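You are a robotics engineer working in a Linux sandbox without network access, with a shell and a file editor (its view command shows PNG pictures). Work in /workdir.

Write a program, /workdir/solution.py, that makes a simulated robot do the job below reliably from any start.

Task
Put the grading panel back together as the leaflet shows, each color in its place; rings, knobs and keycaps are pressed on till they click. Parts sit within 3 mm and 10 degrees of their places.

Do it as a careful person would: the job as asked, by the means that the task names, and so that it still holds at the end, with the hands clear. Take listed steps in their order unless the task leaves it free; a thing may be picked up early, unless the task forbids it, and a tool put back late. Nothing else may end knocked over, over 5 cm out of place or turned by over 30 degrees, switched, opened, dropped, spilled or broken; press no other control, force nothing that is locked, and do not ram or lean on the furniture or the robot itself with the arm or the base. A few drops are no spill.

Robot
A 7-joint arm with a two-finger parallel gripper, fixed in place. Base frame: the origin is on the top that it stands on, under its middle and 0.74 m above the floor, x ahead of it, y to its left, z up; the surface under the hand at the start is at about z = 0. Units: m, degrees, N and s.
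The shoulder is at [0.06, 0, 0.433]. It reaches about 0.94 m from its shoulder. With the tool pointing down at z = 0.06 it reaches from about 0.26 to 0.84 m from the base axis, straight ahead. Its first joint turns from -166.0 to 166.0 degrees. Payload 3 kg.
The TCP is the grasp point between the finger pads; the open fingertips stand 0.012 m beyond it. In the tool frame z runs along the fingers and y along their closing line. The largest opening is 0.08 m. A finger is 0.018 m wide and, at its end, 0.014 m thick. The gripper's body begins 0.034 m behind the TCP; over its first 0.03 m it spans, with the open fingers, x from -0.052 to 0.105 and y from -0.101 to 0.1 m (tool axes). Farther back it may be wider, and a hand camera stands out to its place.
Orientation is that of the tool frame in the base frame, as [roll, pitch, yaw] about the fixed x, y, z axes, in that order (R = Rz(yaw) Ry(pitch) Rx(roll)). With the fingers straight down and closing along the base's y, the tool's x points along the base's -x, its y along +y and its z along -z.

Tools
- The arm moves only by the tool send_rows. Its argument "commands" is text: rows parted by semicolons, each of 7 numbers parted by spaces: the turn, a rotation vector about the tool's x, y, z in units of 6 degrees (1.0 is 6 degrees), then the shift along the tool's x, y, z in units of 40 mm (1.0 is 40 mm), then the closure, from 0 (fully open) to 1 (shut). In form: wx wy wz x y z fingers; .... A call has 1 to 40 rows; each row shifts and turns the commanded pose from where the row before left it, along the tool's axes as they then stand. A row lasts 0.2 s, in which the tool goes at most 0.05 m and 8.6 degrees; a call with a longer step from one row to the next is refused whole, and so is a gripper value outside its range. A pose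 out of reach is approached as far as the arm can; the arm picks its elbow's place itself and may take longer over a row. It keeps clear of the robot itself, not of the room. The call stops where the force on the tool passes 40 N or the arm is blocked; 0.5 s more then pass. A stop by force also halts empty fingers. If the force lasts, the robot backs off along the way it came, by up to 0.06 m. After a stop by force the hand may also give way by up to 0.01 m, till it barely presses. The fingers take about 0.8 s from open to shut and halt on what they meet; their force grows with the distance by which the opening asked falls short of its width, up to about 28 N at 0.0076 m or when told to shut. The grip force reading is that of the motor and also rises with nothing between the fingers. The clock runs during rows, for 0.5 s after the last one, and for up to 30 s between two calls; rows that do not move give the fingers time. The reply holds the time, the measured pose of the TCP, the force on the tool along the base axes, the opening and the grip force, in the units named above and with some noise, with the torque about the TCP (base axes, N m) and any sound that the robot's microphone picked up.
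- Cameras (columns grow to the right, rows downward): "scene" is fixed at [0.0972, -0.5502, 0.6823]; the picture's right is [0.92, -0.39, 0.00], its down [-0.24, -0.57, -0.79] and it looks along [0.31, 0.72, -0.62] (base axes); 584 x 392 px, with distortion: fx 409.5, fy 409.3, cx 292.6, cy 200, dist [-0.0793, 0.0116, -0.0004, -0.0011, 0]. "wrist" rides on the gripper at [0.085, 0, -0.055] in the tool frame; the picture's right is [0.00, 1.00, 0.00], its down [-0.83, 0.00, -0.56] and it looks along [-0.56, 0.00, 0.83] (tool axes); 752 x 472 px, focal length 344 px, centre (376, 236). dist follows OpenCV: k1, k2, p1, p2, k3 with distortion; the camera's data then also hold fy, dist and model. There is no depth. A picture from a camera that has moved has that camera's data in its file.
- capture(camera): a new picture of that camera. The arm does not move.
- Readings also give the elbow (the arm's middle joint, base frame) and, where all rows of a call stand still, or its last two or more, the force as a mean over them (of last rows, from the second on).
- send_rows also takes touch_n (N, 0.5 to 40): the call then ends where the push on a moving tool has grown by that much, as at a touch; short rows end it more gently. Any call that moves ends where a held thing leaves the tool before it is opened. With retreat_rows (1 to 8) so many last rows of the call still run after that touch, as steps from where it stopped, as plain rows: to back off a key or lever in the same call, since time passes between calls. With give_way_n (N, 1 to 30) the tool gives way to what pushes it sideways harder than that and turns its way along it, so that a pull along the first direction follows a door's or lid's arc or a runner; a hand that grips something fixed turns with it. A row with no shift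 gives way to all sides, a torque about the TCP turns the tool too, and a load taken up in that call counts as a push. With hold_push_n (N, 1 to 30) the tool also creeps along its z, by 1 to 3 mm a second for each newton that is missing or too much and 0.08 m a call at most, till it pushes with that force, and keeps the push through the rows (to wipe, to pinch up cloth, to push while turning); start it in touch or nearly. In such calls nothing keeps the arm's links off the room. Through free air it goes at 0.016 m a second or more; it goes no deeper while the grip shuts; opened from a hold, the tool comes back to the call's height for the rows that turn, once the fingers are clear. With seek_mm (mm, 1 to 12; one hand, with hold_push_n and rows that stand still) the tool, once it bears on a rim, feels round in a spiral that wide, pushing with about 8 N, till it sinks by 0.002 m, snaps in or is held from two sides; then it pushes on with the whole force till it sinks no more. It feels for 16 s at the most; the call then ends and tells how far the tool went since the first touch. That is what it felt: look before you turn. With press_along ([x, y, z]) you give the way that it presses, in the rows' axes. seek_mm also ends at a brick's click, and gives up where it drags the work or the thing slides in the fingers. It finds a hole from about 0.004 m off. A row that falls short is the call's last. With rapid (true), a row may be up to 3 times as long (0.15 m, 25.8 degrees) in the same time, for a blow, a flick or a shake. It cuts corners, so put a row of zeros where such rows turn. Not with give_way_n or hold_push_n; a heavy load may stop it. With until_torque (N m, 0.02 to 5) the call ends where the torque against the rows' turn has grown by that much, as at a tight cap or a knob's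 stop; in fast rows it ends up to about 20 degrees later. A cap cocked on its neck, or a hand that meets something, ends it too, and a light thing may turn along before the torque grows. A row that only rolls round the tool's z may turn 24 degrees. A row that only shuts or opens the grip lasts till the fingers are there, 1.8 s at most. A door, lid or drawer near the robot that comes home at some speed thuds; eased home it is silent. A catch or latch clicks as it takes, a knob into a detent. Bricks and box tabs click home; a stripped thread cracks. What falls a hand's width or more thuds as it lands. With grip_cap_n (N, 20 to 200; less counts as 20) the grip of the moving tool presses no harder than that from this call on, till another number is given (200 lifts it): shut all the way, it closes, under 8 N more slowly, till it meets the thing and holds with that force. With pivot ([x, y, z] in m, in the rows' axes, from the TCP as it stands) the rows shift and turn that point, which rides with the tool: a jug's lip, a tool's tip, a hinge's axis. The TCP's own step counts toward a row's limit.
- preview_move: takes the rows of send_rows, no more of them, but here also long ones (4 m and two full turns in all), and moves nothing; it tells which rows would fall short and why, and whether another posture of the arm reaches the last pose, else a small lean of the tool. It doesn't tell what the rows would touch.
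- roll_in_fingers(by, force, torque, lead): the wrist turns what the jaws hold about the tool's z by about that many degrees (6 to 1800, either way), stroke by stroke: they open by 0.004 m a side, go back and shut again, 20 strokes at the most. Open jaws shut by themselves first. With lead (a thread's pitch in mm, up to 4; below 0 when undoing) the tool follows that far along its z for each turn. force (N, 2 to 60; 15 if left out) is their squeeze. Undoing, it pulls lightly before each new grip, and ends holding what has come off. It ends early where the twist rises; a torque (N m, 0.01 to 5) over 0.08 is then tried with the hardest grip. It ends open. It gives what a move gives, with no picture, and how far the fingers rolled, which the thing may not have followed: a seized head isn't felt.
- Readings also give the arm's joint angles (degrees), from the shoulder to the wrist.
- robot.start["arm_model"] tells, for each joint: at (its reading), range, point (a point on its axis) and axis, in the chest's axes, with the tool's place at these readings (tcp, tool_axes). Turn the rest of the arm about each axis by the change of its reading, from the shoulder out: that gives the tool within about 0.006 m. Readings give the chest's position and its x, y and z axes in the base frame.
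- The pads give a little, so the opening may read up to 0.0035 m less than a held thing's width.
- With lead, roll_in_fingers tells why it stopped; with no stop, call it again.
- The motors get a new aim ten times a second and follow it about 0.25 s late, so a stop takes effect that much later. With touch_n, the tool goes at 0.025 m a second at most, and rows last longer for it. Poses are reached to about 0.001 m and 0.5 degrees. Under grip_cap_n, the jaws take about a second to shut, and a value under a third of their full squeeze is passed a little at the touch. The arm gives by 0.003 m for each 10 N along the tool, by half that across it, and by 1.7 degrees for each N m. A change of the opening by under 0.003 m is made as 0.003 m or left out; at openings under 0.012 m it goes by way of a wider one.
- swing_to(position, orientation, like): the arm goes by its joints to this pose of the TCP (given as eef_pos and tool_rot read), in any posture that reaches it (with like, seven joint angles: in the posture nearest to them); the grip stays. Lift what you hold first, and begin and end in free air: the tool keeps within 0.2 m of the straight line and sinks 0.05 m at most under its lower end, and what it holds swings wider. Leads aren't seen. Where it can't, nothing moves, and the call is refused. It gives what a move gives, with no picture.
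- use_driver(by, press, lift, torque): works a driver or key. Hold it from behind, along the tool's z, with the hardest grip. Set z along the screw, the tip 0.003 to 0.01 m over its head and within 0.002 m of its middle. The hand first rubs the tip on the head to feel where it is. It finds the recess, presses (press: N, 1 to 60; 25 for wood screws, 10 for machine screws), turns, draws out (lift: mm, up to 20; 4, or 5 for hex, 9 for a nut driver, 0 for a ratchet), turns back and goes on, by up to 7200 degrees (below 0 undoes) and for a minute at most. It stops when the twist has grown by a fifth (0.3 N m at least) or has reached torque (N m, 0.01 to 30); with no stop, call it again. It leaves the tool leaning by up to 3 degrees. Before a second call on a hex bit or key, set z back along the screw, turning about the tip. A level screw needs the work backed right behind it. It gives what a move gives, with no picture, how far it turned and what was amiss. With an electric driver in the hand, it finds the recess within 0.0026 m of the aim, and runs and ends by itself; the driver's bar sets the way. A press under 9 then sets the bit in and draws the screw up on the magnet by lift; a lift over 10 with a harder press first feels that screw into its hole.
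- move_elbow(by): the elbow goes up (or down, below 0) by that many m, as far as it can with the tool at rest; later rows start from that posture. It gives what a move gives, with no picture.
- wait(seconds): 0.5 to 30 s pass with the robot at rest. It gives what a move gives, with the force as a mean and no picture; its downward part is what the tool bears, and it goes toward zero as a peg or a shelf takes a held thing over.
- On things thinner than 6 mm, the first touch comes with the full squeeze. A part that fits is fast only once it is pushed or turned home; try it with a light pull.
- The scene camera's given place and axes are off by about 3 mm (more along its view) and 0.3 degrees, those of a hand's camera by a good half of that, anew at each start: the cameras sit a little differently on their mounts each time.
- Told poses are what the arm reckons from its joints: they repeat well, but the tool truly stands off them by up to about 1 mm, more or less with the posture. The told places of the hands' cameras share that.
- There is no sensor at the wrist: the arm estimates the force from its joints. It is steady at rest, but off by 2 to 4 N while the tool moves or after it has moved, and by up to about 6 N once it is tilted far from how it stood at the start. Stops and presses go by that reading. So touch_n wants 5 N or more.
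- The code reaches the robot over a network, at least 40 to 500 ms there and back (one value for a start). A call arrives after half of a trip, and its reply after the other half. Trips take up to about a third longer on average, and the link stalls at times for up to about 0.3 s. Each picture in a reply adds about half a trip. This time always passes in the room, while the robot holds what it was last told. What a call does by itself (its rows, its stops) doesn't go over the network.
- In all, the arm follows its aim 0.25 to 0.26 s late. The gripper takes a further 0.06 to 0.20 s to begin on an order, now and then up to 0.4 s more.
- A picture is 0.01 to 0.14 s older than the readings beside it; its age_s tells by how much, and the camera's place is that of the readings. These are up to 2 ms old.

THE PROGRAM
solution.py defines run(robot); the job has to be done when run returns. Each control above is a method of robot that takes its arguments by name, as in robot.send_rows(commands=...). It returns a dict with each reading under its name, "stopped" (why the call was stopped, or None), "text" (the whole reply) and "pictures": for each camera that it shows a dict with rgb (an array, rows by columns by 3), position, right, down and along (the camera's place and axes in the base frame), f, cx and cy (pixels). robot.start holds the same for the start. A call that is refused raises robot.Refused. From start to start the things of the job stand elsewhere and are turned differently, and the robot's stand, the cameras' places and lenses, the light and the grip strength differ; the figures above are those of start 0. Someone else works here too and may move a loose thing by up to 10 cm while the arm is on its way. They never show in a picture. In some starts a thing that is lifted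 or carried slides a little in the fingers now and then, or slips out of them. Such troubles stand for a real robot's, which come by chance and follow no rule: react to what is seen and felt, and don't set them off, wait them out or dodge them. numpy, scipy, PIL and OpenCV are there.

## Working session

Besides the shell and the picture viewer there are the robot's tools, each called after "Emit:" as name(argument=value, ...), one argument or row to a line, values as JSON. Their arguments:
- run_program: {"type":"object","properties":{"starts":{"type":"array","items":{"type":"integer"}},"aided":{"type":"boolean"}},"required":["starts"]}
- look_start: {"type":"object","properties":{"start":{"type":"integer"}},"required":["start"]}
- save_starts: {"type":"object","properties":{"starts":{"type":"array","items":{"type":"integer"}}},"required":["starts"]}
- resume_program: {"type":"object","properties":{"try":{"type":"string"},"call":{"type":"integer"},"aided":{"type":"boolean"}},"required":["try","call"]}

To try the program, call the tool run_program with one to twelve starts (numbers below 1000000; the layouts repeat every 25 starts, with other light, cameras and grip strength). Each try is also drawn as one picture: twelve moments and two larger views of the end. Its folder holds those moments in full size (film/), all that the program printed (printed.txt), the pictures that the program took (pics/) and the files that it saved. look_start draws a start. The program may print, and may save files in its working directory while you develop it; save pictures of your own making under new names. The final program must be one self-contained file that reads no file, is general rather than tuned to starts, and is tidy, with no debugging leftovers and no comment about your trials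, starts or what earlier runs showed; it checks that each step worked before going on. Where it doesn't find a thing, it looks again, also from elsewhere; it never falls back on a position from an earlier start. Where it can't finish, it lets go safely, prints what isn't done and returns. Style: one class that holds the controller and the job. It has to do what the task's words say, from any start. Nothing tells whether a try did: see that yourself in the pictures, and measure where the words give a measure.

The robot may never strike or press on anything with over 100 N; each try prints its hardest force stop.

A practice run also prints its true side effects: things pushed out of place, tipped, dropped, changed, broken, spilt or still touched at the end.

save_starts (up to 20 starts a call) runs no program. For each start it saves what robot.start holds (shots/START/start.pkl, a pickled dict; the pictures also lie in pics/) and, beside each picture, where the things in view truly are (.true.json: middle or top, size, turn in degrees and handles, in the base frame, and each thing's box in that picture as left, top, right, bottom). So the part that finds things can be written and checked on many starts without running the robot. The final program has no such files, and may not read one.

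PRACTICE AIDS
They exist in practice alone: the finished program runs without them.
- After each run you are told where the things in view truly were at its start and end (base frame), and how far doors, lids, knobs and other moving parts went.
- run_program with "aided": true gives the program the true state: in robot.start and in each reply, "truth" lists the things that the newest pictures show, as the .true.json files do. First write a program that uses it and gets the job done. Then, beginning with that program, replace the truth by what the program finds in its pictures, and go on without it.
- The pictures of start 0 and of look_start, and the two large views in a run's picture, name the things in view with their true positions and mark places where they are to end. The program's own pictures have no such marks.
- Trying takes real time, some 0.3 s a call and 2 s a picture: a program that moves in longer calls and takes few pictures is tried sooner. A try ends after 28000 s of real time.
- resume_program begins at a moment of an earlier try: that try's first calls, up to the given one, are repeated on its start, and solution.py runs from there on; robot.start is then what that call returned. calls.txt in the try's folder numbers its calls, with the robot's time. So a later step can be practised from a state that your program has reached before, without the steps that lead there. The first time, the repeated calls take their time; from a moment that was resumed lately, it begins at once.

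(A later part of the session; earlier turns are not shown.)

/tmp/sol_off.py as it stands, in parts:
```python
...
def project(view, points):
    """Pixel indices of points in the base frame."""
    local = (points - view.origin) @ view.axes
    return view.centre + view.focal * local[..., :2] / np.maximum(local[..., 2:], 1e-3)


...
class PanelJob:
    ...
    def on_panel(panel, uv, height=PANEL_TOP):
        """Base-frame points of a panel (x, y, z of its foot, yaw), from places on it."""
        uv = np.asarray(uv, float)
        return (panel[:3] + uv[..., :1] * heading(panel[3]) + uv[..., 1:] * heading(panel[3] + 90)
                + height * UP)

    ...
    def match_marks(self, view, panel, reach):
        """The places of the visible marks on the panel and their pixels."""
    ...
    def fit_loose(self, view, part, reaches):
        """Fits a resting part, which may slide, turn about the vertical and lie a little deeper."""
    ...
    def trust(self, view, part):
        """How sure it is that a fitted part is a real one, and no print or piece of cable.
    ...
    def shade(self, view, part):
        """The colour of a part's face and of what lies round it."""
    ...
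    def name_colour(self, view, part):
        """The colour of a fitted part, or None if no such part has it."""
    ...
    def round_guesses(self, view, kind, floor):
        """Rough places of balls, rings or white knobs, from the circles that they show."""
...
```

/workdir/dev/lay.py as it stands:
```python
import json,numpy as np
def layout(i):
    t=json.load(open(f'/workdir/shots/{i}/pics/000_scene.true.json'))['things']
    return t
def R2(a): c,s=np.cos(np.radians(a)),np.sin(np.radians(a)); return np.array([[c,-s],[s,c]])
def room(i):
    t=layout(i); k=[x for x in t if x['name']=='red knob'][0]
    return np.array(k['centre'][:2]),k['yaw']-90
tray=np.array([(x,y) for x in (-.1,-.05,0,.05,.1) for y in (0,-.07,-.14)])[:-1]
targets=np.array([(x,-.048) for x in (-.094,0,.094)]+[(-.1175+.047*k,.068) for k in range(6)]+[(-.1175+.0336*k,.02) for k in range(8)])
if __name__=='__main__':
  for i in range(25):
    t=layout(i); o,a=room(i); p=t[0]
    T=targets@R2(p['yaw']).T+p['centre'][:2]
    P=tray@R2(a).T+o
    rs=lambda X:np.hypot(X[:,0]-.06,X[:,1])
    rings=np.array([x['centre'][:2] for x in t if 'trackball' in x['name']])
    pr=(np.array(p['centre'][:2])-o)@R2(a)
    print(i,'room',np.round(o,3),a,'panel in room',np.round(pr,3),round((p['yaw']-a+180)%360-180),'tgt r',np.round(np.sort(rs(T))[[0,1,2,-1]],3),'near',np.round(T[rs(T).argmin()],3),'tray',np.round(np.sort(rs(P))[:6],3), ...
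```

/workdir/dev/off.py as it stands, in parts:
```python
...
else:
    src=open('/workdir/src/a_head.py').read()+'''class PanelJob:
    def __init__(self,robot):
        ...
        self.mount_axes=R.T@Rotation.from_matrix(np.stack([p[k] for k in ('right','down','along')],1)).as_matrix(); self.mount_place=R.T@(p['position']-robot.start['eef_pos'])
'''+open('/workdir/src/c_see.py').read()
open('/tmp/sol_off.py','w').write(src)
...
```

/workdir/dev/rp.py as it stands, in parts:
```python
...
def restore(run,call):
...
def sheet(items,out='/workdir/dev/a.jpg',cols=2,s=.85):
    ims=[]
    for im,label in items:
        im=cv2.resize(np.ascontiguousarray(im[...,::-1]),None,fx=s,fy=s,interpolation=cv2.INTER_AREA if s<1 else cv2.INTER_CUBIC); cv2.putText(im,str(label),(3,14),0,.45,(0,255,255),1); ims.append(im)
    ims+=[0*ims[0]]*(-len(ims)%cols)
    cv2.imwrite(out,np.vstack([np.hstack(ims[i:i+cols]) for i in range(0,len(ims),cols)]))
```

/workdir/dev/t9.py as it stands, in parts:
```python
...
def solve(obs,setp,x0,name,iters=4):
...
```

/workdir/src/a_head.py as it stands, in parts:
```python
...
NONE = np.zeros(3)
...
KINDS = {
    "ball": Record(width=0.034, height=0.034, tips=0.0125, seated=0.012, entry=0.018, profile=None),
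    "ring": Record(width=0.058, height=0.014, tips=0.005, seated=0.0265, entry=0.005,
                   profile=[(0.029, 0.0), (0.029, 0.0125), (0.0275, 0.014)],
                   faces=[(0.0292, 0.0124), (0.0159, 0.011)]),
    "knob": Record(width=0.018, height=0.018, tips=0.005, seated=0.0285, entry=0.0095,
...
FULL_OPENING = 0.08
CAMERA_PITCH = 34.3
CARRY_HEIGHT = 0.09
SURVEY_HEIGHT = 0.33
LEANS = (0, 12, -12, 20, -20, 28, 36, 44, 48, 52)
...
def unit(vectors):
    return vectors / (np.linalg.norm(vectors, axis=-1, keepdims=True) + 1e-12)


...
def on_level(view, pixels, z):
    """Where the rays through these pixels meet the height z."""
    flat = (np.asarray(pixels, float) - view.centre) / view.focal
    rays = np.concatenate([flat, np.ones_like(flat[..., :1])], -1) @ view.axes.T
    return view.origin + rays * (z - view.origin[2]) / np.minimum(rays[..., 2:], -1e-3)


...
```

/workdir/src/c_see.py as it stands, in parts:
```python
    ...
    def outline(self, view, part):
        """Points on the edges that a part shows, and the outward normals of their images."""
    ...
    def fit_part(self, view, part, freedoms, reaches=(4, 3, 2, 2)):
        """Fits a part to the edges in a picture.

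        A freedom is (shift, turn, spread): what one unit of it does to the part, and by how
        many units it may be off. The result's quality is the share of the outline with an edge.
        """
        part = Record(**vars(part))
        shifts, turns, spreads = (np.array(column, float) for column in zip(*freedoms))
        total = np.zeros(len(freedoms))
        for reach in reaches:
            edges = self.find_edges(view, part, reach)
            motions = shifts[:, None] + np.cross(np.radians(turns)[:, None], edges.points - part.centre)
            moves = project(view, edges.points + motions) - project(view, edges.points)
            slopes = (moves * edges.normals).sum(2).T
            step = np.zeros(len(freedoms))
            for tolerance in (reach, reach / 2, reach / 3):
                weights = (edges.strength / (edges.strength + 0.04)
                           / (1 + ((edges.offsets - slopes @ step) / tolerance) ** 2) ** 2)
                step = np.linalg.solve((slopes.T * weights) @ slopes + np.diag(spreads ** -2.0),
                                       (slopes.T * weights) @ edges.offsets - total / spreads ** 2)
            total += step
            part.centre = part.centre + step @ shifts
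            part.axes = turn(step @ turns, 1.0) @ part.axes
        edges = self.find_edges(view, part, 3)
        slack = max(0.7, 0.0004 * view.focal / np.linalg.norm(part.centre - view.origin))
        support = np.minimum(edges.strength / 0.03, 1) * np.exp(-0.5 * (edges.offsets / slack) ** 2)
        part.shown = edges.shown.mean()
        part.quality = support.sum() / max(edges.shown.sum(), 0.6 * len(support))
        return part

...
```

```bash
cd /workdir; for r in 28 30 35 37 43; do grep -m1 -B2 "panel is not where" runs/012_start$r/log.txt | head -1; done; python3 - <<'E'
import sys,re; sys.path.insert(0,'/workdir/dev')
from rp import *
items=[]
for r in (28,30,35,37,43):
    L=open(f'/workdir/runs/012_start{r}/log.txt').read().splitlines()
    k=[i for i,l in enumerate(L) if 'panel is not where' in l]
    for i in (k[0],k[-1]) if r==37 else (k[0],):
        call=int(L[i-2].split()[0]); J,v,s=restore(f'012_start{r}',call)
        pl,px=J.match_marks(v,J.panel,.006); im=v.rgb.copy()
        for q in px: cv2.circle(im,tuple(q.astype(int)),4,(255,255,0),1)
        for f,c,uv in MARKS: cv2.circle(im,tuple(np.clip(project(v,J.on_panel(J.panel,uv)),-999,999).astype(int)),1,(255,0,0),-1)
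        items.append((im,f'{r} {call} n={len(pl)}'))
sheet(items)
E
```

```text
613 capture
990 capture
685 capture
817 capture
108 capture
```

View /workdir/dev/a.jpg

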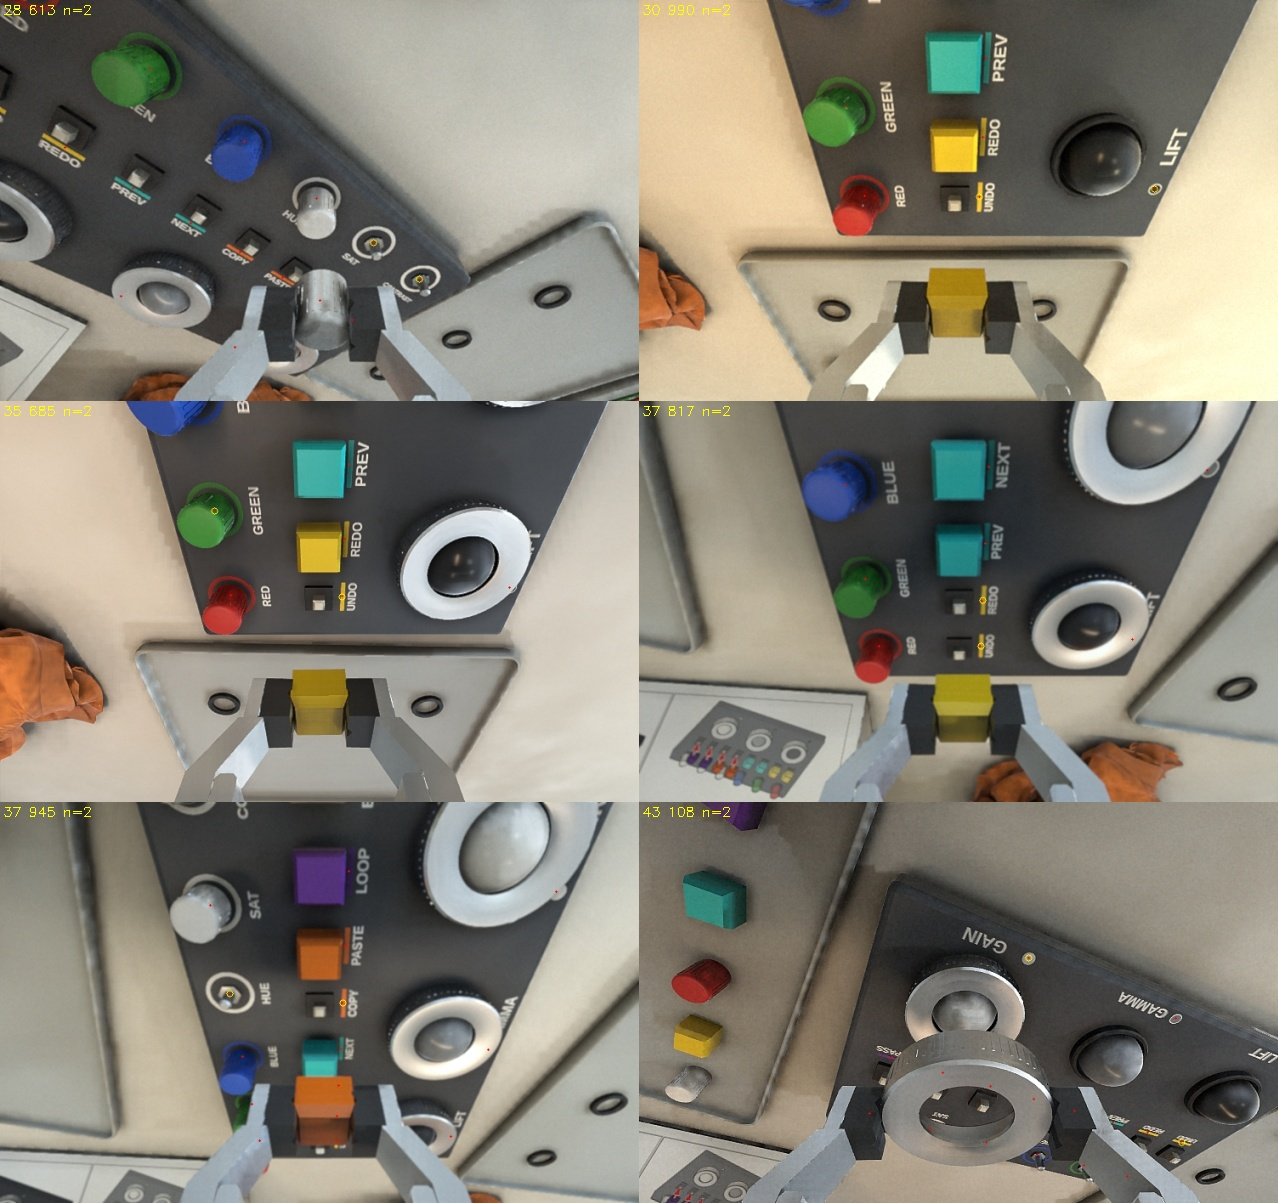

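```bash
cd /workdir; df -h /workdir | tail -1; python3 - <<'E'
import sys,re; sys.path.insert(0,'/workdir/dev')
from rp import *
J,v,s=restore('012_start42',103)
print([(t['name'],t['centre'],t['size']) for t in s['truth']])
for g in [[p] for p in J.parts if p.kind=='ring']+list(J.round_guesses(v,'ring',.004)):
    f=J.fit_loose(v,g[0],(2,2,2)); print(np.round(g[0].centre,4),np.round(f.centre,4),'q %.2f shown %.2f'%(f.quality,f.shown),J.name_colour(v,f),'%.2f'%J.trust(v,f),J.shade(v,f))
J,v,s=restore('012_start28',130); print([(t['name'],t['centre'],t['size'],t['foot_top_z']) for t in s['truth']])
E
```

```text
/dev/vda        252G  2.9G   79G   4% /
[('grading panel', [0.254, 0.41, 0.019], [0.29, 0.18, 0.038]), ('black trackball', [0.188, 0.331, 0.029], [0.034, 0.034, 0.034]), ('grey trackball', [0.272, 0.369, 0.029], [0.034, 0.034, 0.034]), ('white trackball', [0.357, 0.405, 0.029], [0.034, 0.034, 0.034]), ('trackball ring', [0.081, 0.693, 0.007], [0.058, 0.058, 0.014]), ('trackball ring', [0.305, 0.736, 0.011], [0.058, 0.058, 0.014]), ('trackball ring', [0.39, 0.733, 0.011], [0.058, 0.058, 0.014]), ('red knob', [0.278, 0.186, 0.014], [0.018, 0.018, 0.019]), ('green knob', [0.28, 0.046, 0.014], [0.018, 0.018, 0.019]), ('blue knob', [0.329, 0.117, 0.014], [0.018, 0.018, 0.019]), ('white knob', [0.179, 0.115, 0.014], [0.018, 0.018, 0.019]), ('white knob', [0.229, 0.116, 0.014], [0.018, 0.018, 0.019]), ('white knob', [0.378, 0.188, 0.014], [0.018, 0.018, 0.019]), ('yellow keycap', [0.18, 0.045, 0.012], [0.019, 0.019, 0.015]), ('yellow keycap', [0.328, 0.187, 0.012], [0.019, 0.019, 0.015]), ('teal keycap', [0.228, 0.186, 0.012], [0.019, 0.019, 0.015])]
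[0.3038 0.7358 0.011 ] [0.3038 0.7358 0.011 ] q 0.00 shown 0.00 silver 0.00 [array([1., 1., 1.]), array([154., 160., 157.])]
[ 0.9163 -0.0602  0.011 ] [0.3753 0.4247 0.011 ] q 0.00 shown 0.00 silver 0.00 [array([1., 1., 1.]), array([1., 1., 1.])]
[0.0804 0.6873 0.011 ] [0.0807 0.6876 0.011 ] q 0.34 shown 1.00 silver 0.34 [array([179.5, 197. , 211.5]), array([187.5, 191. , 184.5])]
[0.3877 0.7333 0.011 ] [0.3877 0.7333 0.011 ] q 0.00 shown 0.00 silver 0.00 [array([1., 1., 1.]), array([1., 1., 1.])]
[0.0811 0.6875 0.011 ] [0.0809 0.6877 0.011 ] q 0.38 shown 1.00 silver 0.38 [array([179., 196., 211.]), array([187., 190., 185.])]
[0.0769 0.6865 0.011 ] [0.0772 0.6865 0.011 ] q 0.35 shown 1.00 silver 0.35 [array([177. , 192. , 207.5]), array([190. , 189. , 182.5])]
[0.0794 0.6825 0.011 ] [0.0792 0.6825 0.011 ] q 0.31 shown 1.00 silver 0.31 [array([182.5, 193. , 202.5]), array([191.5, 193.5, 187.5])]
[0.0811 0.6825 0.011 ] [0.0811 0.6822 0.011 ] q 0.31 shown 1.00 silver 0.31 [array([177.5, 189.5, 202.5]), array([191. , 193. , 186.5])]
[0.0819 0.6806 0.011 ] [0.0823 0.6804 0.011 ] q 0.33 shown 1.00 silver 0.33 [array([152.5, 154.5, 153.5]), array([192.5, 194.5, 187.5])]
[0.0835 0.6787 0.011 ] [0.0834 0.679  0.011 ] q 0.29 shown 1.00 silver 0.29 [array([124. , 129.5, 126. ]), array([193., 195., 191.])]
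[0.0754 0.6796 0.011 ] [0.0748 0.6794 0.011 ] q 0.33 shown 1.00 silver 0.33 [array([123.5, 128.5, 128. ]), array([185.5, 191.5, 194. ])]
[0.0827 0.6835 0.011 ] [0.0827 0.684  0.011 ] q 0.32 shown 1.00 silver 0.32 [array([174.5, 189.5, 200.5]), array([188.5, 193.5, 185.5])]
[0.0795 0.6787 0.011 ] [0.0792 0.6784 0.011 ] q 0.31 shown 1.00 silver 0.31 [array([138.5, 144.5, 141.5]), array([191.5, 193.5, 190.5])]
[0.0851 0.6778 0.011 ] [0.0849 0.678  0.011 ] q 0.23 shown 1.00 silver 0.23 [array([118., 116., 110.]), array([195. , 196. , 188.5])]
[0.0851 0.6806 0.011 ] [0.0852 0.6808 0.011 ] q 0.33 shown 1.00 silver 0.33 [array([142.5, 147. , 144.5]), array([192.5, 194.5, 188.5])]
[0.0876 0.6816 0.011 ] [0.0875 0.6822 0.011 ] q 0.32 shown 1.00 silver 0.32 [array([141.5, 143.5, 141. ]), array([190.5, 194. , 189.5])]
[0.0763 0.6768 0.011 ] [0.076  0.6769 0.011 ] q 0.24 shown 1.00 silver 0.24 [array([116.5, 118. , 114. ]), array([189. , 193.5, 191. ])]
[0.0722 0.6815 0.011 ] [0.0724 0.6811 0.011 ] q 0.36 shown 1.00 silver 0.36 [array([139.5, 146.5, 146.5]), array([186. , 193.5, 196. ])]
[0.0691 0.6768 0.011 ] [0.0692 0.6764 0.011 ] q 0.28 shown 1.00 silver 0.28 [array([150. , 156.5, 154.5]), array([190.5, 200.5, 199. ])]
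[0.0826 0.6714 0.011 ] [0.0824 0.6715 0.011 ] q 0.27 shown 1.00 silver 0.27 [array([132. , 133.5, 125. ]), array([194.5, 197.5, 194. ])]
[('grading panel', [0.42, -0.051, 0.019], [0.29, 0.18, 0.038], [0.0, 0.038]), ('black trackball', [0.39, -0.15, 0.029], [0.034, 0.034, 0.034], [0.007, 0.051]), ('grey trackball', [0.453, -0.083, 0.029], [0.034, 0.034, 0.034], [0.01, 0.048]), ('white trackball', [0.516, -0.017, 0.029], [0.034, 0.034, 0.034], [0.009, 0.049]), ('trackball ring', [0.453, -0.083, 0.033], [0.058, 0.058, 0.014], [0.026, 0.04]), ('trackball ring', [0.39, -0.15, 0.033], [0.058, 0.058, 0.014], [0.026, 0.04]), ('trackball ring', [0.516, -0.016, 0.033], [0.058, 0.058, 0.014], [0.026, 0.04]), ('red knob', [0.24, -0.182, 0.014], [0.018, 0.018, 0.019], [0.004, 0.023]), ('green knob', [0.145, -0.285, 0.014], [0.018, 0.018, 0.019], [0.004, 0.023]), ('blue knob', [0.229, -0.267, 0.014], [0.018, 0.018, 0.019], [0.004, 0.023]), ('white knob', [0.119, -0.166, 0.014], [0.018, 0.018, 0.019], [0.004, 0.023]), ('white knob', [0.155, -0.2, 0.014], [0.018, 0.018, 0.019], [0.004, 0.023]), ('white knob', [0.313, -0.25, 0.014], [0.018, 0.018, 0.019], [0.004, 0.023]), ('yellow keycap', [0.071, -0.217, 0.012], [0.019, 0.019, 0.015], [0.004, 0.019]), ('yellow keycap', [0.276, -0.216, 0.012], [0.019, 0.019, 0.015], [0.004, 0.019]), ('teal keycap', [0.203, -0.148, 0.012], [0.019, 0.019, 0.015], [0.004, 0.019])]
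```

```bash
cd /workdir; cp -r src src_v1; python3 - <<'E'
def sub(f,a,b):
    s=open(f).read(); assert s.count(a)==1,(f,a,s.count(a)); open(f,'w').write(s.replace(a,b))
f='src/c_see.py'
sub(f,'''        A freedom is (shift, turn, spread): what one unit of it does to the part, and by how
        many units it may be off. The result's quality is the share of the outline with an edge.
        """
        part = Record(**vars(part))
        shifts, turns, spreads = (np.array(column, float) for column in zip(*freedoms))
        total = np.zeros(len(freedoms))
''','''        A freedom is (shift, turn, spread): what one unit of it does to the part, and by how
        many units it may be off. A last freedom lets blur swell the outline. The result's
        quality is the share of the outline with an edge.
        """
        part = Record(**vars(part))
        shifts, turns, spreads = (np.array(column, float) for column in zip(*freedoms, (NONE, NONE, SWELL)))
        total = np.zeros(len(spreads))
''')
sub(f,'''            step = np.zeros(len(freedoms))
            for tolerance in (reach, reach / 2, reach / 3):
                weights = (edges.strength / (edges.strength + 0.04)
                           / (1 + ((edges.offsets - slopes @ step) / tolerance) ** 2) ** 2)
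                step = np.linalg.solve((slopes.T * weights) @ slopes + np.diag(spreads ** -2.0),
                                       (slopes.T * weights) @ edges.offsets - total / spreads ** 2)
''','''            slopes[:, -1] = 1
            offsets, step = edges.offsets - total[-1], np.zeros(len(spreads))
            for tolerance in (reach, reach / 2, reach / 3):
                weights = (edges.strength / (edges.strength + 0.04)
                           / (1 + ((offsets - slopes @ step) / tolerance) ** 2) ** 2)
                step = np.linalg.solve((slopes.T * weights) @ slopes + np.diag(spreads ** -2.0),
                                       (slopes.T * weights) @ offsets - total / spreads ** 2)
''')
sub('src/a_head.py','CAMERA_PITCH = 34.3\n','CAMERA_PITCH = 34.3\nSWELL = 0.3\n')
E
cat > dev/t17.py <<'E'
import re
from rp import *
import off
# hover + close fits against truth, along the camera's horizontal direction
cases=[]
for r in (26,28,30,32,35,37,42,43):
    run=f'012_start{r}'; L=open(f'/workdir/runs/{run}/log.txt').read().splitlines()
    for i,l in enumerate(L):
        if l.startswith('   held'):
            caps=[int(x.split()[0]) for x in L[max(0,i-14):i] if x.endswith('capture')][-2:]
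            pk=[x for x in L[:i] if x.startswith('-- pick')][-1].split()
            c=np.array(eval(re.search(r'hover (\[.*?\])',l).group(1)))/1e3
            J,v1,s1=restore(run,caps[0]); J2,v2,s2=restore(run,caps[1])
            T=[t for t in s1['truth'] if np.linalg.norm(np.array(t['centre'])-c)<.008]
            if T: cases.append((r,pk[2],pk[3],c,J,v1,v2,T[0],[p for p in J2.parts if np.linalg.norm(p.centre-c)<.002][0]))
def ev(tag,perp,fl=.004):
    R={}
    for r,kind,col,c,J,v1,v2,t,p in cases:
        p=Record(**vars(p)); p.centre=on_level(v1,project(v1,p.centre),fl+KINDS[kind].height/2)
        a=J.fit_loose(v1,p,(3,2,2))
        b=J.fit_part(v2,a,[(0.001*unit(a.centre-v1.origin),NONE,4),((0.001,0,0),NONE,perp),((0,0.001,0),NONE,perp)],(8,5,3,2,2))
        out=-unit(v1.tool_axes[:,0]*(1,1,0)); e=lambda f:np.array(t['centre'])-f.centre
        R.setdefault(r,[]).append((kind+('W' if kind=='knob' and col=='white' else ''),e(a)@out*1e3,e(b)@out*1e3,e(b)[2]*1e3,a.quality,b.quality))
    K={}
    for r,rows in R.items():
        m=np.mean([x[1:4] for x in rows if x[0] in('keycap','ring','ball')],0)
        for x in rows: K.setdefault(x[0],[]).append(np.r_[np.array(x[1:4])-m*(1,1,0),x[4:]])
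    print(tag)
    for k,x in K.items(): x=np.array(x); print('  %-7s n%2d hover %.2f±%.2f close %.2f±%.2f z %.2f±%.2f q %.2f %.2f'%(k,len(x),x[:,0].mean(),x[:,0].std(),x[:,1].mean(),x[:,1].std(),x[:,2].mean(),x[:,2].std(),x[:,3].mean(),x[:,4].mean()))
off.SWELL=.01; ev('old',.5)
off.SWELL=.5; ev('swell .5',.3)
k=KINDS['knob']; k.height=.019; k.profile=[(0.009,0),(0.009,.0182),(0.0082,.019)]; k.faces=[(0.0089,.0187)]
ev('knob19',.3)
off.SWELL=.25; ev('knob19 sw.25',.3)
k.profile=[(0.009,0),(0.009,.019)]; ev('knob19 sharp',.3)
E
cd dev; python3 t17.py
```

```text
old
  ball    n24 hover -0.27±0.63 close -0.15±0.57 z 1.00±0.39 q 0.89 0.87
  ring    n22 hover 0.45±1.36 close 0.33±0.91 z -0.56±0.60 q 0.78 0.83
  knob    n24 hover -0.20±0.94 close 1.38±0.97 z -0.06±0.43 q 0.93 0.89
  knobW   n20 hover -0.53±0.96 close -0.20±0.95 z 0.90±0.43 q 0.85 0.69
  keycap  n28 hover -0.12±0.90 close -0.13±0.89 z 1.11±0.80 q 0.90 0.82
swell .5
  ball    n24 hover -0.32±0.63 close -0.00±0.63 z 0.96±0.40 q 0.87 0.87
  ring    n22 hover 0.44±1.30 close 0.14±0.82 z -0.25±0.57 q 0.75 0.81
  knob    n24 hover -0.15±0.94 close 0.64±0.86 z 0.60±0.40 q 0.91 0.81
  knobW   n20 hover -0.49±0.97 close -0.13±0.96 z 1.02±0.52 q 0.84 0.69
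  keycap  n28 hover -0.07±0.91 close -0.11±0.95 z 1.20±0.59 q 0.90 0.80
knob19
  ball    n24 hover -0.32±0.63 close -0.00±0.63 z 0.96±0.40 q 0.87 0.87
  ring    n22 hover 0.44±1.30 close 0.14±0.82 z -0.25±0.57 q 0.75 0.81
  knob    n24 hover 0.21±0.97 close -0.02±0.87 z 1.25±0.37 q 0.85 0.88
  knobW   n20 hover 0.22±0.95 close -0.02±0.98 z 1.35±0.52 q 0.83 0.69
  keycap  n28 hover -0.07±0.91 close -0.11±0.95 z 1.20±0.59 q 0.90 0.80
knob19 sw.25
  ball    n24 hover -0.28±0.63 close -0.05±0.59 z 0.97±0.38 q 0.89 0.86
  ring    n22 hover 0.43±1.31 close 0.26±0.85 z -0.44±0.58 q 0.77 0.82
  knob    n24 hover 0.20±0.97 close -0.18±0.87 z 1.30±0.37 q 0.87 0.88
  knobW   n20 hover 0.21±0.94 close -0.06±0.95 z 1.26±0.47 q 0.83 0.69
  keycap  n28 hover -0.09±0.91 close -0.17±0.93 z 1.18±0.63 q 0.90 0.81
knob19 sharp
  ball    n24 hover -0.28±0.63 close -0.05±0.59 z 0.97±0.38 q 0.89 0.86
  ring    n22 hover 0.43±1.31 close 0.26±0.85 z -0.44±0.58 q 0.77 0.82
  knob    n24 hover 0.74±1.07 close 0.19±1.07 z 1.65±0.36 q 0.71 0.73
  knobW   n20 hover 0.21±0.94 close -0.06±0.95 z 1.26±0.47 q 0.83 0.69
  keycap  n28 hover -0.09±0.91 close -0.17±0.93 z 1.18±0.63 q 0.90 0.81
```

```bash
cd /workdir; ls; ls src dev runs; wc -l src/*; cat src/a_head.py src/b_init.py
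```

```text
dev
pics
runs
shots
solution.py
src
src_v1
start0
dev:
a.jpg
a.png
b.jpg
ba.pkl
base.py
base2.py
build.py
geo.py
inhand.py
lay.py
lg.sh
m_scene0.jpg
m_scene1.jpg
m_scene2.jpg
m_wrist0.jpg
m_wrist1.jpg
m_wrist2.jpg
mont.py
off.py
press.py
rp.py
show.py
t1.py
t10.py
t11.py
t12.py
t13.py
t14.py
t15.py
t16.py
t17.py
t2.py
t3.py
t4.py
t5.py
t6.py
t6b.py
t7.py
t8.py
t9.py
x_env.py
x_log.py
x_survey.py

runs:
002_start1
004_start0
005_start0
006_start0
007_start0
008_start10
009_start1
009_start10
009_start14
009_start18
009_start20
009_start22
009_start3
009_start4
010_start0
011_start20
012_start26
012_start28
012_start30
012_start32
012_start35
012_start37
012_start42
012_start43
013_start28

src:
a_head.py
b_init.py
c_see.py
d_search.py
e_plan.py
f_job.py
  209 src/a_head.py
  119 src/b_init.py
  452 src/c_see.py
   83 src/d_search.py
   72 src/e_plan.py
  196 src/f_job.py
 1131 total
"""Reassembles the grading panel in the order of its leaflet.

The hand camera finds the panel by its print and calibrates itself on it. Each part is
then found by its outline and colour, gripped (with a leaning hand where the arm's own
stand or its reach demand that), set on its seat and pressed till it clicks.
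Lengths are in m, angles in degrees, forces in N.
"""
from types import SimpleNamespace as Record

import cv2
import numpy as np
from scipy.optimize import least_squares
from scipy.spatial.transform import Rotation

UP = np.array([0.0, 0.0, 1.0])
NONE = np.zeros(3)

# The parts. profile: (half width, height over the foot) from the foot up; faces: the same
# for the edges of a pale top; tips: how far over the foot the fingertips grip; seated:
# height of the foot on the panel; entry: how far over that the part meets its post.
KINDS = {
    "ball": Record(width=0.034, height=0.034, tips=0.0125, seated=0.012, entry=0.018, profile=None),
    "ring": Record(width=0.058, height=0.014, tips=0.005, seated=0.0265, entry=0.005,
                   profile=[(0.029, 0.0), (0.029, 0.0125), (0.0275, 0.014)],
                   faces=[(0.0292, 0.0124), (0.0159, 0.011)]),
    "knob": Record(width=0.018, height=0.018, tips=0.005, seated=0.0285, entry=0.0095,
                   profile=[(0.0089, 0.0), (0.0089, 0.0173), (0.0081, 0.018)], faces=[(0.0089, 0.0178)]),
    "keycap": Record(width=0.019, height=0.015, tips=0.003, seated=0.0295, entry=0.005,
                     profile=[(0.0094, 0.0), (0.0094, 0.010), (0.0079, 0.015)]),
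}
HUES = {"knob": {"red": 0, "green": 112, "blue": 226},
        "keycap": {"orange": 23, "yellow": 50, "teal": 172, "purple": 278}}
PAINT = {"black": (45, 45, 48), "grey": (115, 115, 120), "white": (205, 200, 195),
         "silver": (170, 170, 170), "red": (165, 45, 40), "green": (60, 125, 50),
         "blue": (45, 65, 150), "yellow": (185, 155, 45), "teal": (45, 135, 125),
         "orange": (185, 90, 40), "purple": (105, 55, 135), "panel": (65, 65, 68)}

# The panel in its own frame: u along the rows, v from the trackballs toward the knobs.
PANEL_HALF = np.array([0.145, 0.090])
PANEL_TOP = 0.026
TRAY_FLOOR = 0.004
KNOBS = ["red", "green", "blue", "white", "white", "white"]
KEYS = ["yellow", "yellow", "teal", "teal", "orange", "orange", "purple", "purple"]
WELL_UV = [(0.092 * (i - 1), -0.047) for i in range(3)]
KNOB_UV = [(0.0459 * (i - 2.5), 0.06705) for i in range(6)]
KEY_UV = [(0.03296 * (i - 3.5), 0.0201) for i in range(8)]
# The leaflet's steps, each a list of (kind, colour, place).
LEAFLET = [
    [("ball", colour, uv) for colour, uv in zip(["black", "grey", "white"], WELL_UV)],
    [("ring", "silver", uv) for uv in WELL_UV],
    [("knob", KNOBS[i], KNOB_UV[i]) for i in range(0, 3)],
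    [("knob", KNOBS[i], KNOB_UV[i]) for i in range(3, 6)],
    [("keycap", KEYS[i], KEY_UV[i]) for i in range(0, 4)],
    [("keycap", KEYS[i], KEY_UV[i]) for i in range(4, 8)],
]
# The marks printed on the panel, as (form, colour, place).
MARKS = ([("circle", colour, uv) for colour, uv in zip(KNOBS, KNOB_UV)]
         + [("bar", colour, (u, 0.00715)) for colour, (u, _) in zip(KEYS, KEY_UV)]
         + [(form, "white", (0.0919 * i - 0.1101, -0.0822))
            for i, form in enumerate(["loop", "loop", "dot"])])
# What stands on a bare seat, as (half width, top).
POSTS = {"ball": (0.021, 0.030), "knob": (0.0035, 0.038), "keycap": (0.0045, 0.034)}

# The robot: its shoulder, the radius of its trunk, the plate that it stands on, and boxes
# round the hand in the tool frame, each as its lowest and highest corner.
SHOULDER = np.array([0.06, 0.0, 0.433])
TRUNK = 0.10
PLATE = ((-0.2, -0.125, 0.07), (0.15, 0.225, 0.10))
HAND = [((-0.019, -0.094, -0.050), (0.019, 0.094, -0.034)),
        ((-0.020, -0.101, -0.100), (0.020, 0.101, -0.050)),
        ((-0.052, -0.022, -0.100), (-0.020, 0.022, -0.047)),
        ((0.077, -0.012, -0.096), (0.093, 0.012, -0.054)),
        ((0.068, -0.018, -0.089), (0.102, 0.018, -0.061))]
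# One finger, with y counted outward from its pad.
FINGER = [((-0.009, 0.0, -0.006), (0.009, 0.014, 0.012)),
          ((-0.010, 0.006, -0.020), (0.010, 0.021, -0.006)),
          ((-0.0105, 0.010, -0.036), (0.0105, 0.027, -0.020))]
FULL_OPENING = 0.08
CAMERA_PITCH = 34.3
SWELL = 0.3
CARRY_HEIGHT = 0.09
SURVEY_HEIGHT = 0.33
LEANS = (0, 12, -12, 20, -20, 28, 36, 44, 48, 52)
# The room between a pad and a part, before taking it and after letting it go.
PICK_GAP = 0.007
RELEASE_GAP = 0.003


def turn(axis, degrees):
    return Rotation.from_rotvec(np.radians(degrees) * np.asarray(axis, float)).as_matrix()


def unit(vectors):
    return vectors / (np.linalg.norm(vectors, axis=-1, keepdims=True) + 1e-12)


def wrap(angle, period=360.0):
    return (angle + period / 2) % period - period / 2


def heading(degrees):
    return np.array([np.cos(np.radians(degrees)), np.sin(np.radians(degrees)), 0.0])


def polar(point):
    """Distance and bearing of a point from the shoulder axis."""
    x, y = np.asarray(point)[:2] - SHOULDER[:2]
    return np.hypot(x, y), np.degrees(np.arctan2(y, x))


def tool_pose(position, yaw, lean=0.0):
    """A pose with the camera's side facing yaw and the fingers leaning toward that side.

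    twist is the yaw against the arm's bearing. Both are counted as the last joint winds,
    so that no turn from one yaw to another leads through that joint's stop.
    """
    axes = turn(UP, yaw) @ np.diag([1.0, -1.0, -1.0]) @ turn((0, 1, 0), lean)
    bearing = polar(position - 0.2 * axes[:, 2])[1]
    twist = (yaw - bearing - 45) % 360 + 45
    return Record(position=np.array(position, float), yaw=bearing + twist, lean=lean, axes=axes, twist=twist)


def shifted(pose, by):
    return tool_pose(pose.position + by, pose.yaw, pose.lean)


def backed(pose, distance):
    return shifted(pose, -distance * pose.axes[:, 2])


def between(start, goal, share):
    return tool_pose(*(getattr(start, key) * (1 - share) + getattr(goal, key) * share
                       for key in ("position", "yaw", "lean")))


def in_open(pose, height=None):
    """The pose moved to a distance from the robot at which the hand can turn freely."""
    distance, bearing = polar(pose.position)
    height = pose.position[2] if height is None else height
    wanted = np.clip(distance, 0.30 if height < 0.13 else 0.34, 0.70)
    return shifted(pose, (wanted - distance) * heading(bearing) + (height - pose.position[2]) * UP)


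def stretch(pose):
    """The least distance from the shoulder to the wrist with the tool at this pose."""
    x, y, z = pose.axes.T @ (backed(pose, 0.21).position - SHOULDER)
    return np.hypot(np.hypot(x, y) - 0.088, z)


def as_text(rows):
    return "; ".join(" ".join(f"{value:.5f}" for value in row) for row in rows)


def camera_axes(picture):
    return Rotation.from_matrix(np.stack([picture[key] for key in ("right", "down", "along")], 1)).as_matrix()


def box_points(box, spacing=1.0):
    """Points on the surface of a box."""
    ticks = [np.linspace(a, b, 2 + int((b - a) / spacing)) for a, b in zip(*box)]
    points = np.stack(np.meshgrid(*ticks), -1).reshape(-1, 3)
    return points[(np.isclose(points, box[0]) | np.isclose(points, box[1])).any(1)]


def finger_points(opening, side, spacing=1.0):
    points = np.vstack([box_points(box, spacing) for box in FINGER])
    return (points + (0, opening / 2, 0)) * (1, side, 1)


def rim(half, z, square=False, count=32):
    """A level circle or square round the z axis."""
    angles = np.arange(count) * 2 * np.pi / count
    xy = np.stack([np.cos(angles), np.sin(angles)], 1)
    if square:
        xy /= np.abs(xy).max(1, keepdims=True)
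    return np.c_[half * xy, np.full(count, z)]


def project(view, points):
    """Pixel indices of points in the base frame."""
    local = (points - view.origin) @ view.axes
    return view.centre + view.focal * local[..., :2] / np.maximum(local[..., 2:], 1e-3)


def on_level(view, pixels, z):
    """Where the rays through these pixels meet the height z."""
    flat = (np.asarray(pixels, float) - view.centre) / view.focal
    rays = np.concatenate([flat, np.ones_like(flat[..., :1])], -1) @ view.axes.T
    return view.origin + rays * (z - view.origin[2]) / np.minimum(rays[..., 2:], -1e-3)


def sample(image, pixels):
    """Values of an image at a 2-D array of pixels; zero outside of it."""
    return cv2.remap(image, np.clip(pixels, -1e4, 1e4).astype(np.float32), None, cv2.INTER_LINEAR)


def vertex(before, middle, after):
    """Offset of the peak of a parabola through three samples."""
    return np.clip(0.5 * (before - after) / np.minimum(before - 2 * middle + after, -1e-9), -1, 1)


def opponents(rgb):
    """Brightness and two colour axes."""
    return np.float32(rgb) @ np.float32([[1 / 3, 1 / 3, 1 / 3], [0.9, -0.9, 0], [0.45, 0.45, -0.9]]).T


def tones(rgb):
    return opponents(np.log(np.float32(rgb) + 25))


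class PanelJob:
    """The controller, what it knows of the table, and the steps of the job."""

    def __init__(self, robot):
        self.robot = robot
        self.state = robot.start
        self.aim = self.measured()
        self.closure = 0.0
        self.clicked = False
        camera = robot.start["pictures"]["wrist"]
        self.mount_axes = self.aim.axes.T @ camera_axes(camera)
        self.mount_place = self.aim.axes.T @ (camera["position"] - self.aim.position)
        self.mount_error = np.zeros(6)
        self.panel = None
        self.steps = [[Record(kind=kind, colour=colour, uv=uv, done=False) for kind, colour, uv in step]
                      for step in LEAFLET]
        self.seats = [seat for step in self.steps for seat in step]
        self.parts = []
        self.free_spots = []
        self.held = None
        self.last_place = None

    # ---------------------------------------------------------------- the arm

    def measured(self):
        """The pose of the tool as the arm reads it."""
        axes = Rotation.from_euler("xyz", self.state["tool_rot"], degrees=True).as_matrix()
        pose = tool_pose(self.state["eef_pos"], np.degrees(np.arctan2(axes[0, 1], -axes[1, 1])),
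                         np.degrees(np.arcsin(axes[2, 0])))
        pose.axes = axes
        return pose

    def rows(self, poses, stride, swing):
        """Rows from the commanded pose through these poses, in steps of at most stride and swing."""
        rows, last = [], self.aim
        for start, goal in zip([self.aim] + poses, poses):
            count = int(np.ceil(max(np.linalg.norm(goal.position - start.position) / stride,
                                    np.hypot(goal.yaw - start.yaw, goal.lean - start.lean) / swing) - 1e-6))
            for index in range(count):
                pose = between(start, goal, (index + 1) / count)
                spin = Rotation.from_matrix(last.axes.T @ pose.axes).as_rotvec(degrees=True)
                shift = last.axes.T @ (pose.position - last.position)
                rows.append([*spin / 6, *shift / 0.04, self.closure])
                last = pose
        return rows

    def still(self, count=1):
        return [[0, 0, 0, 0, 0, 0, self.closure]] * count

    def send(self, rows, **options):
        """Sends rows, listens for a click and checks that a held part is still there."""
        for first in range(0, len(rows), 40):
            self.state = self.robot.send_rows(commands=as_text(rows[first:first + 40]), **options)
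            self.clicked |= any(sound in str(self.state.get("heard")) for sound in ("snap", "click"))
            if self.held and self.state["opening"] < 0.6 * KINDS[self.held.kind].width:
                self.aim = self.measured()
                raise RuntimeError("the part slipped out of the fingers")
            if self.state["stopped"]:
                break

    def move(self, *poses, stride=0.045, **options):
        """Moves through the poses; true if the last one was reached without a stop."""
        self.send(self.rows(list(poses), stride, 7.5) + self.still(), **options)
        now, goal = self.measured(), poses[-1]
        miss = np.linalg.norm(now.position - goal.position)
        askew = np.degrees(Rotation.from_matrix(now.axes.T @ goal.axes).magnitude())
        self.aim = now if self.state["stopped"] or miss > 0.0015 or askew > 0.7 else goal
        return not self.state["stopped"] and miss < 0.01 and askew < 4

    def go(self, *poses, **options):
        """Moves through free air."""
        if not self.move(*poses, **options):
            raise RuntimeError(self.state["stopped"] or "a pose was out of reach")

    def settle(self, pose):
        """Takes out what the tool stands off a pose that it has gone to."""
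        for _ in range(3):
            now = self.measured()
            if np.linalg.norm((now.position - pose.position)[:2]) < 0.0005:
                return
            self.aim = now
            self.go(pose)

    def set_opening(self, opening):
        self.closure = float(np.clip(1 - opening / FULL_OPENING, 0, 1))
        self.send(self.still())

    def in_reach(self, poses):
        """Whether the arm can go through these poses from where it is."""
        try:
            reply = self.robot.preview_move(commands=as_text(self.rows(poses, 0.3, 45) + self.still()))
        except self.robot.Refused:
            return False
        return "fall short" not in reply["text"]

    def route(self, goal):
        """A way to a pose that keeps above the parts and off the robot's stand."""
        height = max(self.aim.position[2], goal.position[2], CARRY_HEIGHT)
        start, end = (in_open(pose, height) for pose in (self.aim, goal))
        across = [in_open(between(start, end, share), height) for share in (0.25, 0.5, 0.75)]
        return [in_open(self.aim), start, *across, end, in_open(goal), goal]

    def travel(self, goal):
        self.go(*self.route(goal))

    def swing(self, goal):
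        """Rises and goes to a high pose by the joints, which brings the elbow back to the top."""
        if self.aim.position[2] < SURVEY_HEIGHT - 0.03:
            self.move(*self.route(self.lookout(self.aim.position, self.aim.twist)))
        try:
            self.state = self.robot.swing_to(
                position=goal.position.tolist(),
                orientation=Rotation.from_matrix(goal.axes).as_euler("xyz", degrees=True).tolist(),
                like=[float(goal.yaw - goal.twist), 0.0, 0.0, 140.0, 0.0, 60.0, float(180 - goal.twist)])
            self.aim = self.measured()
        except self.robot.Refused:
            self.travel(goal)
```

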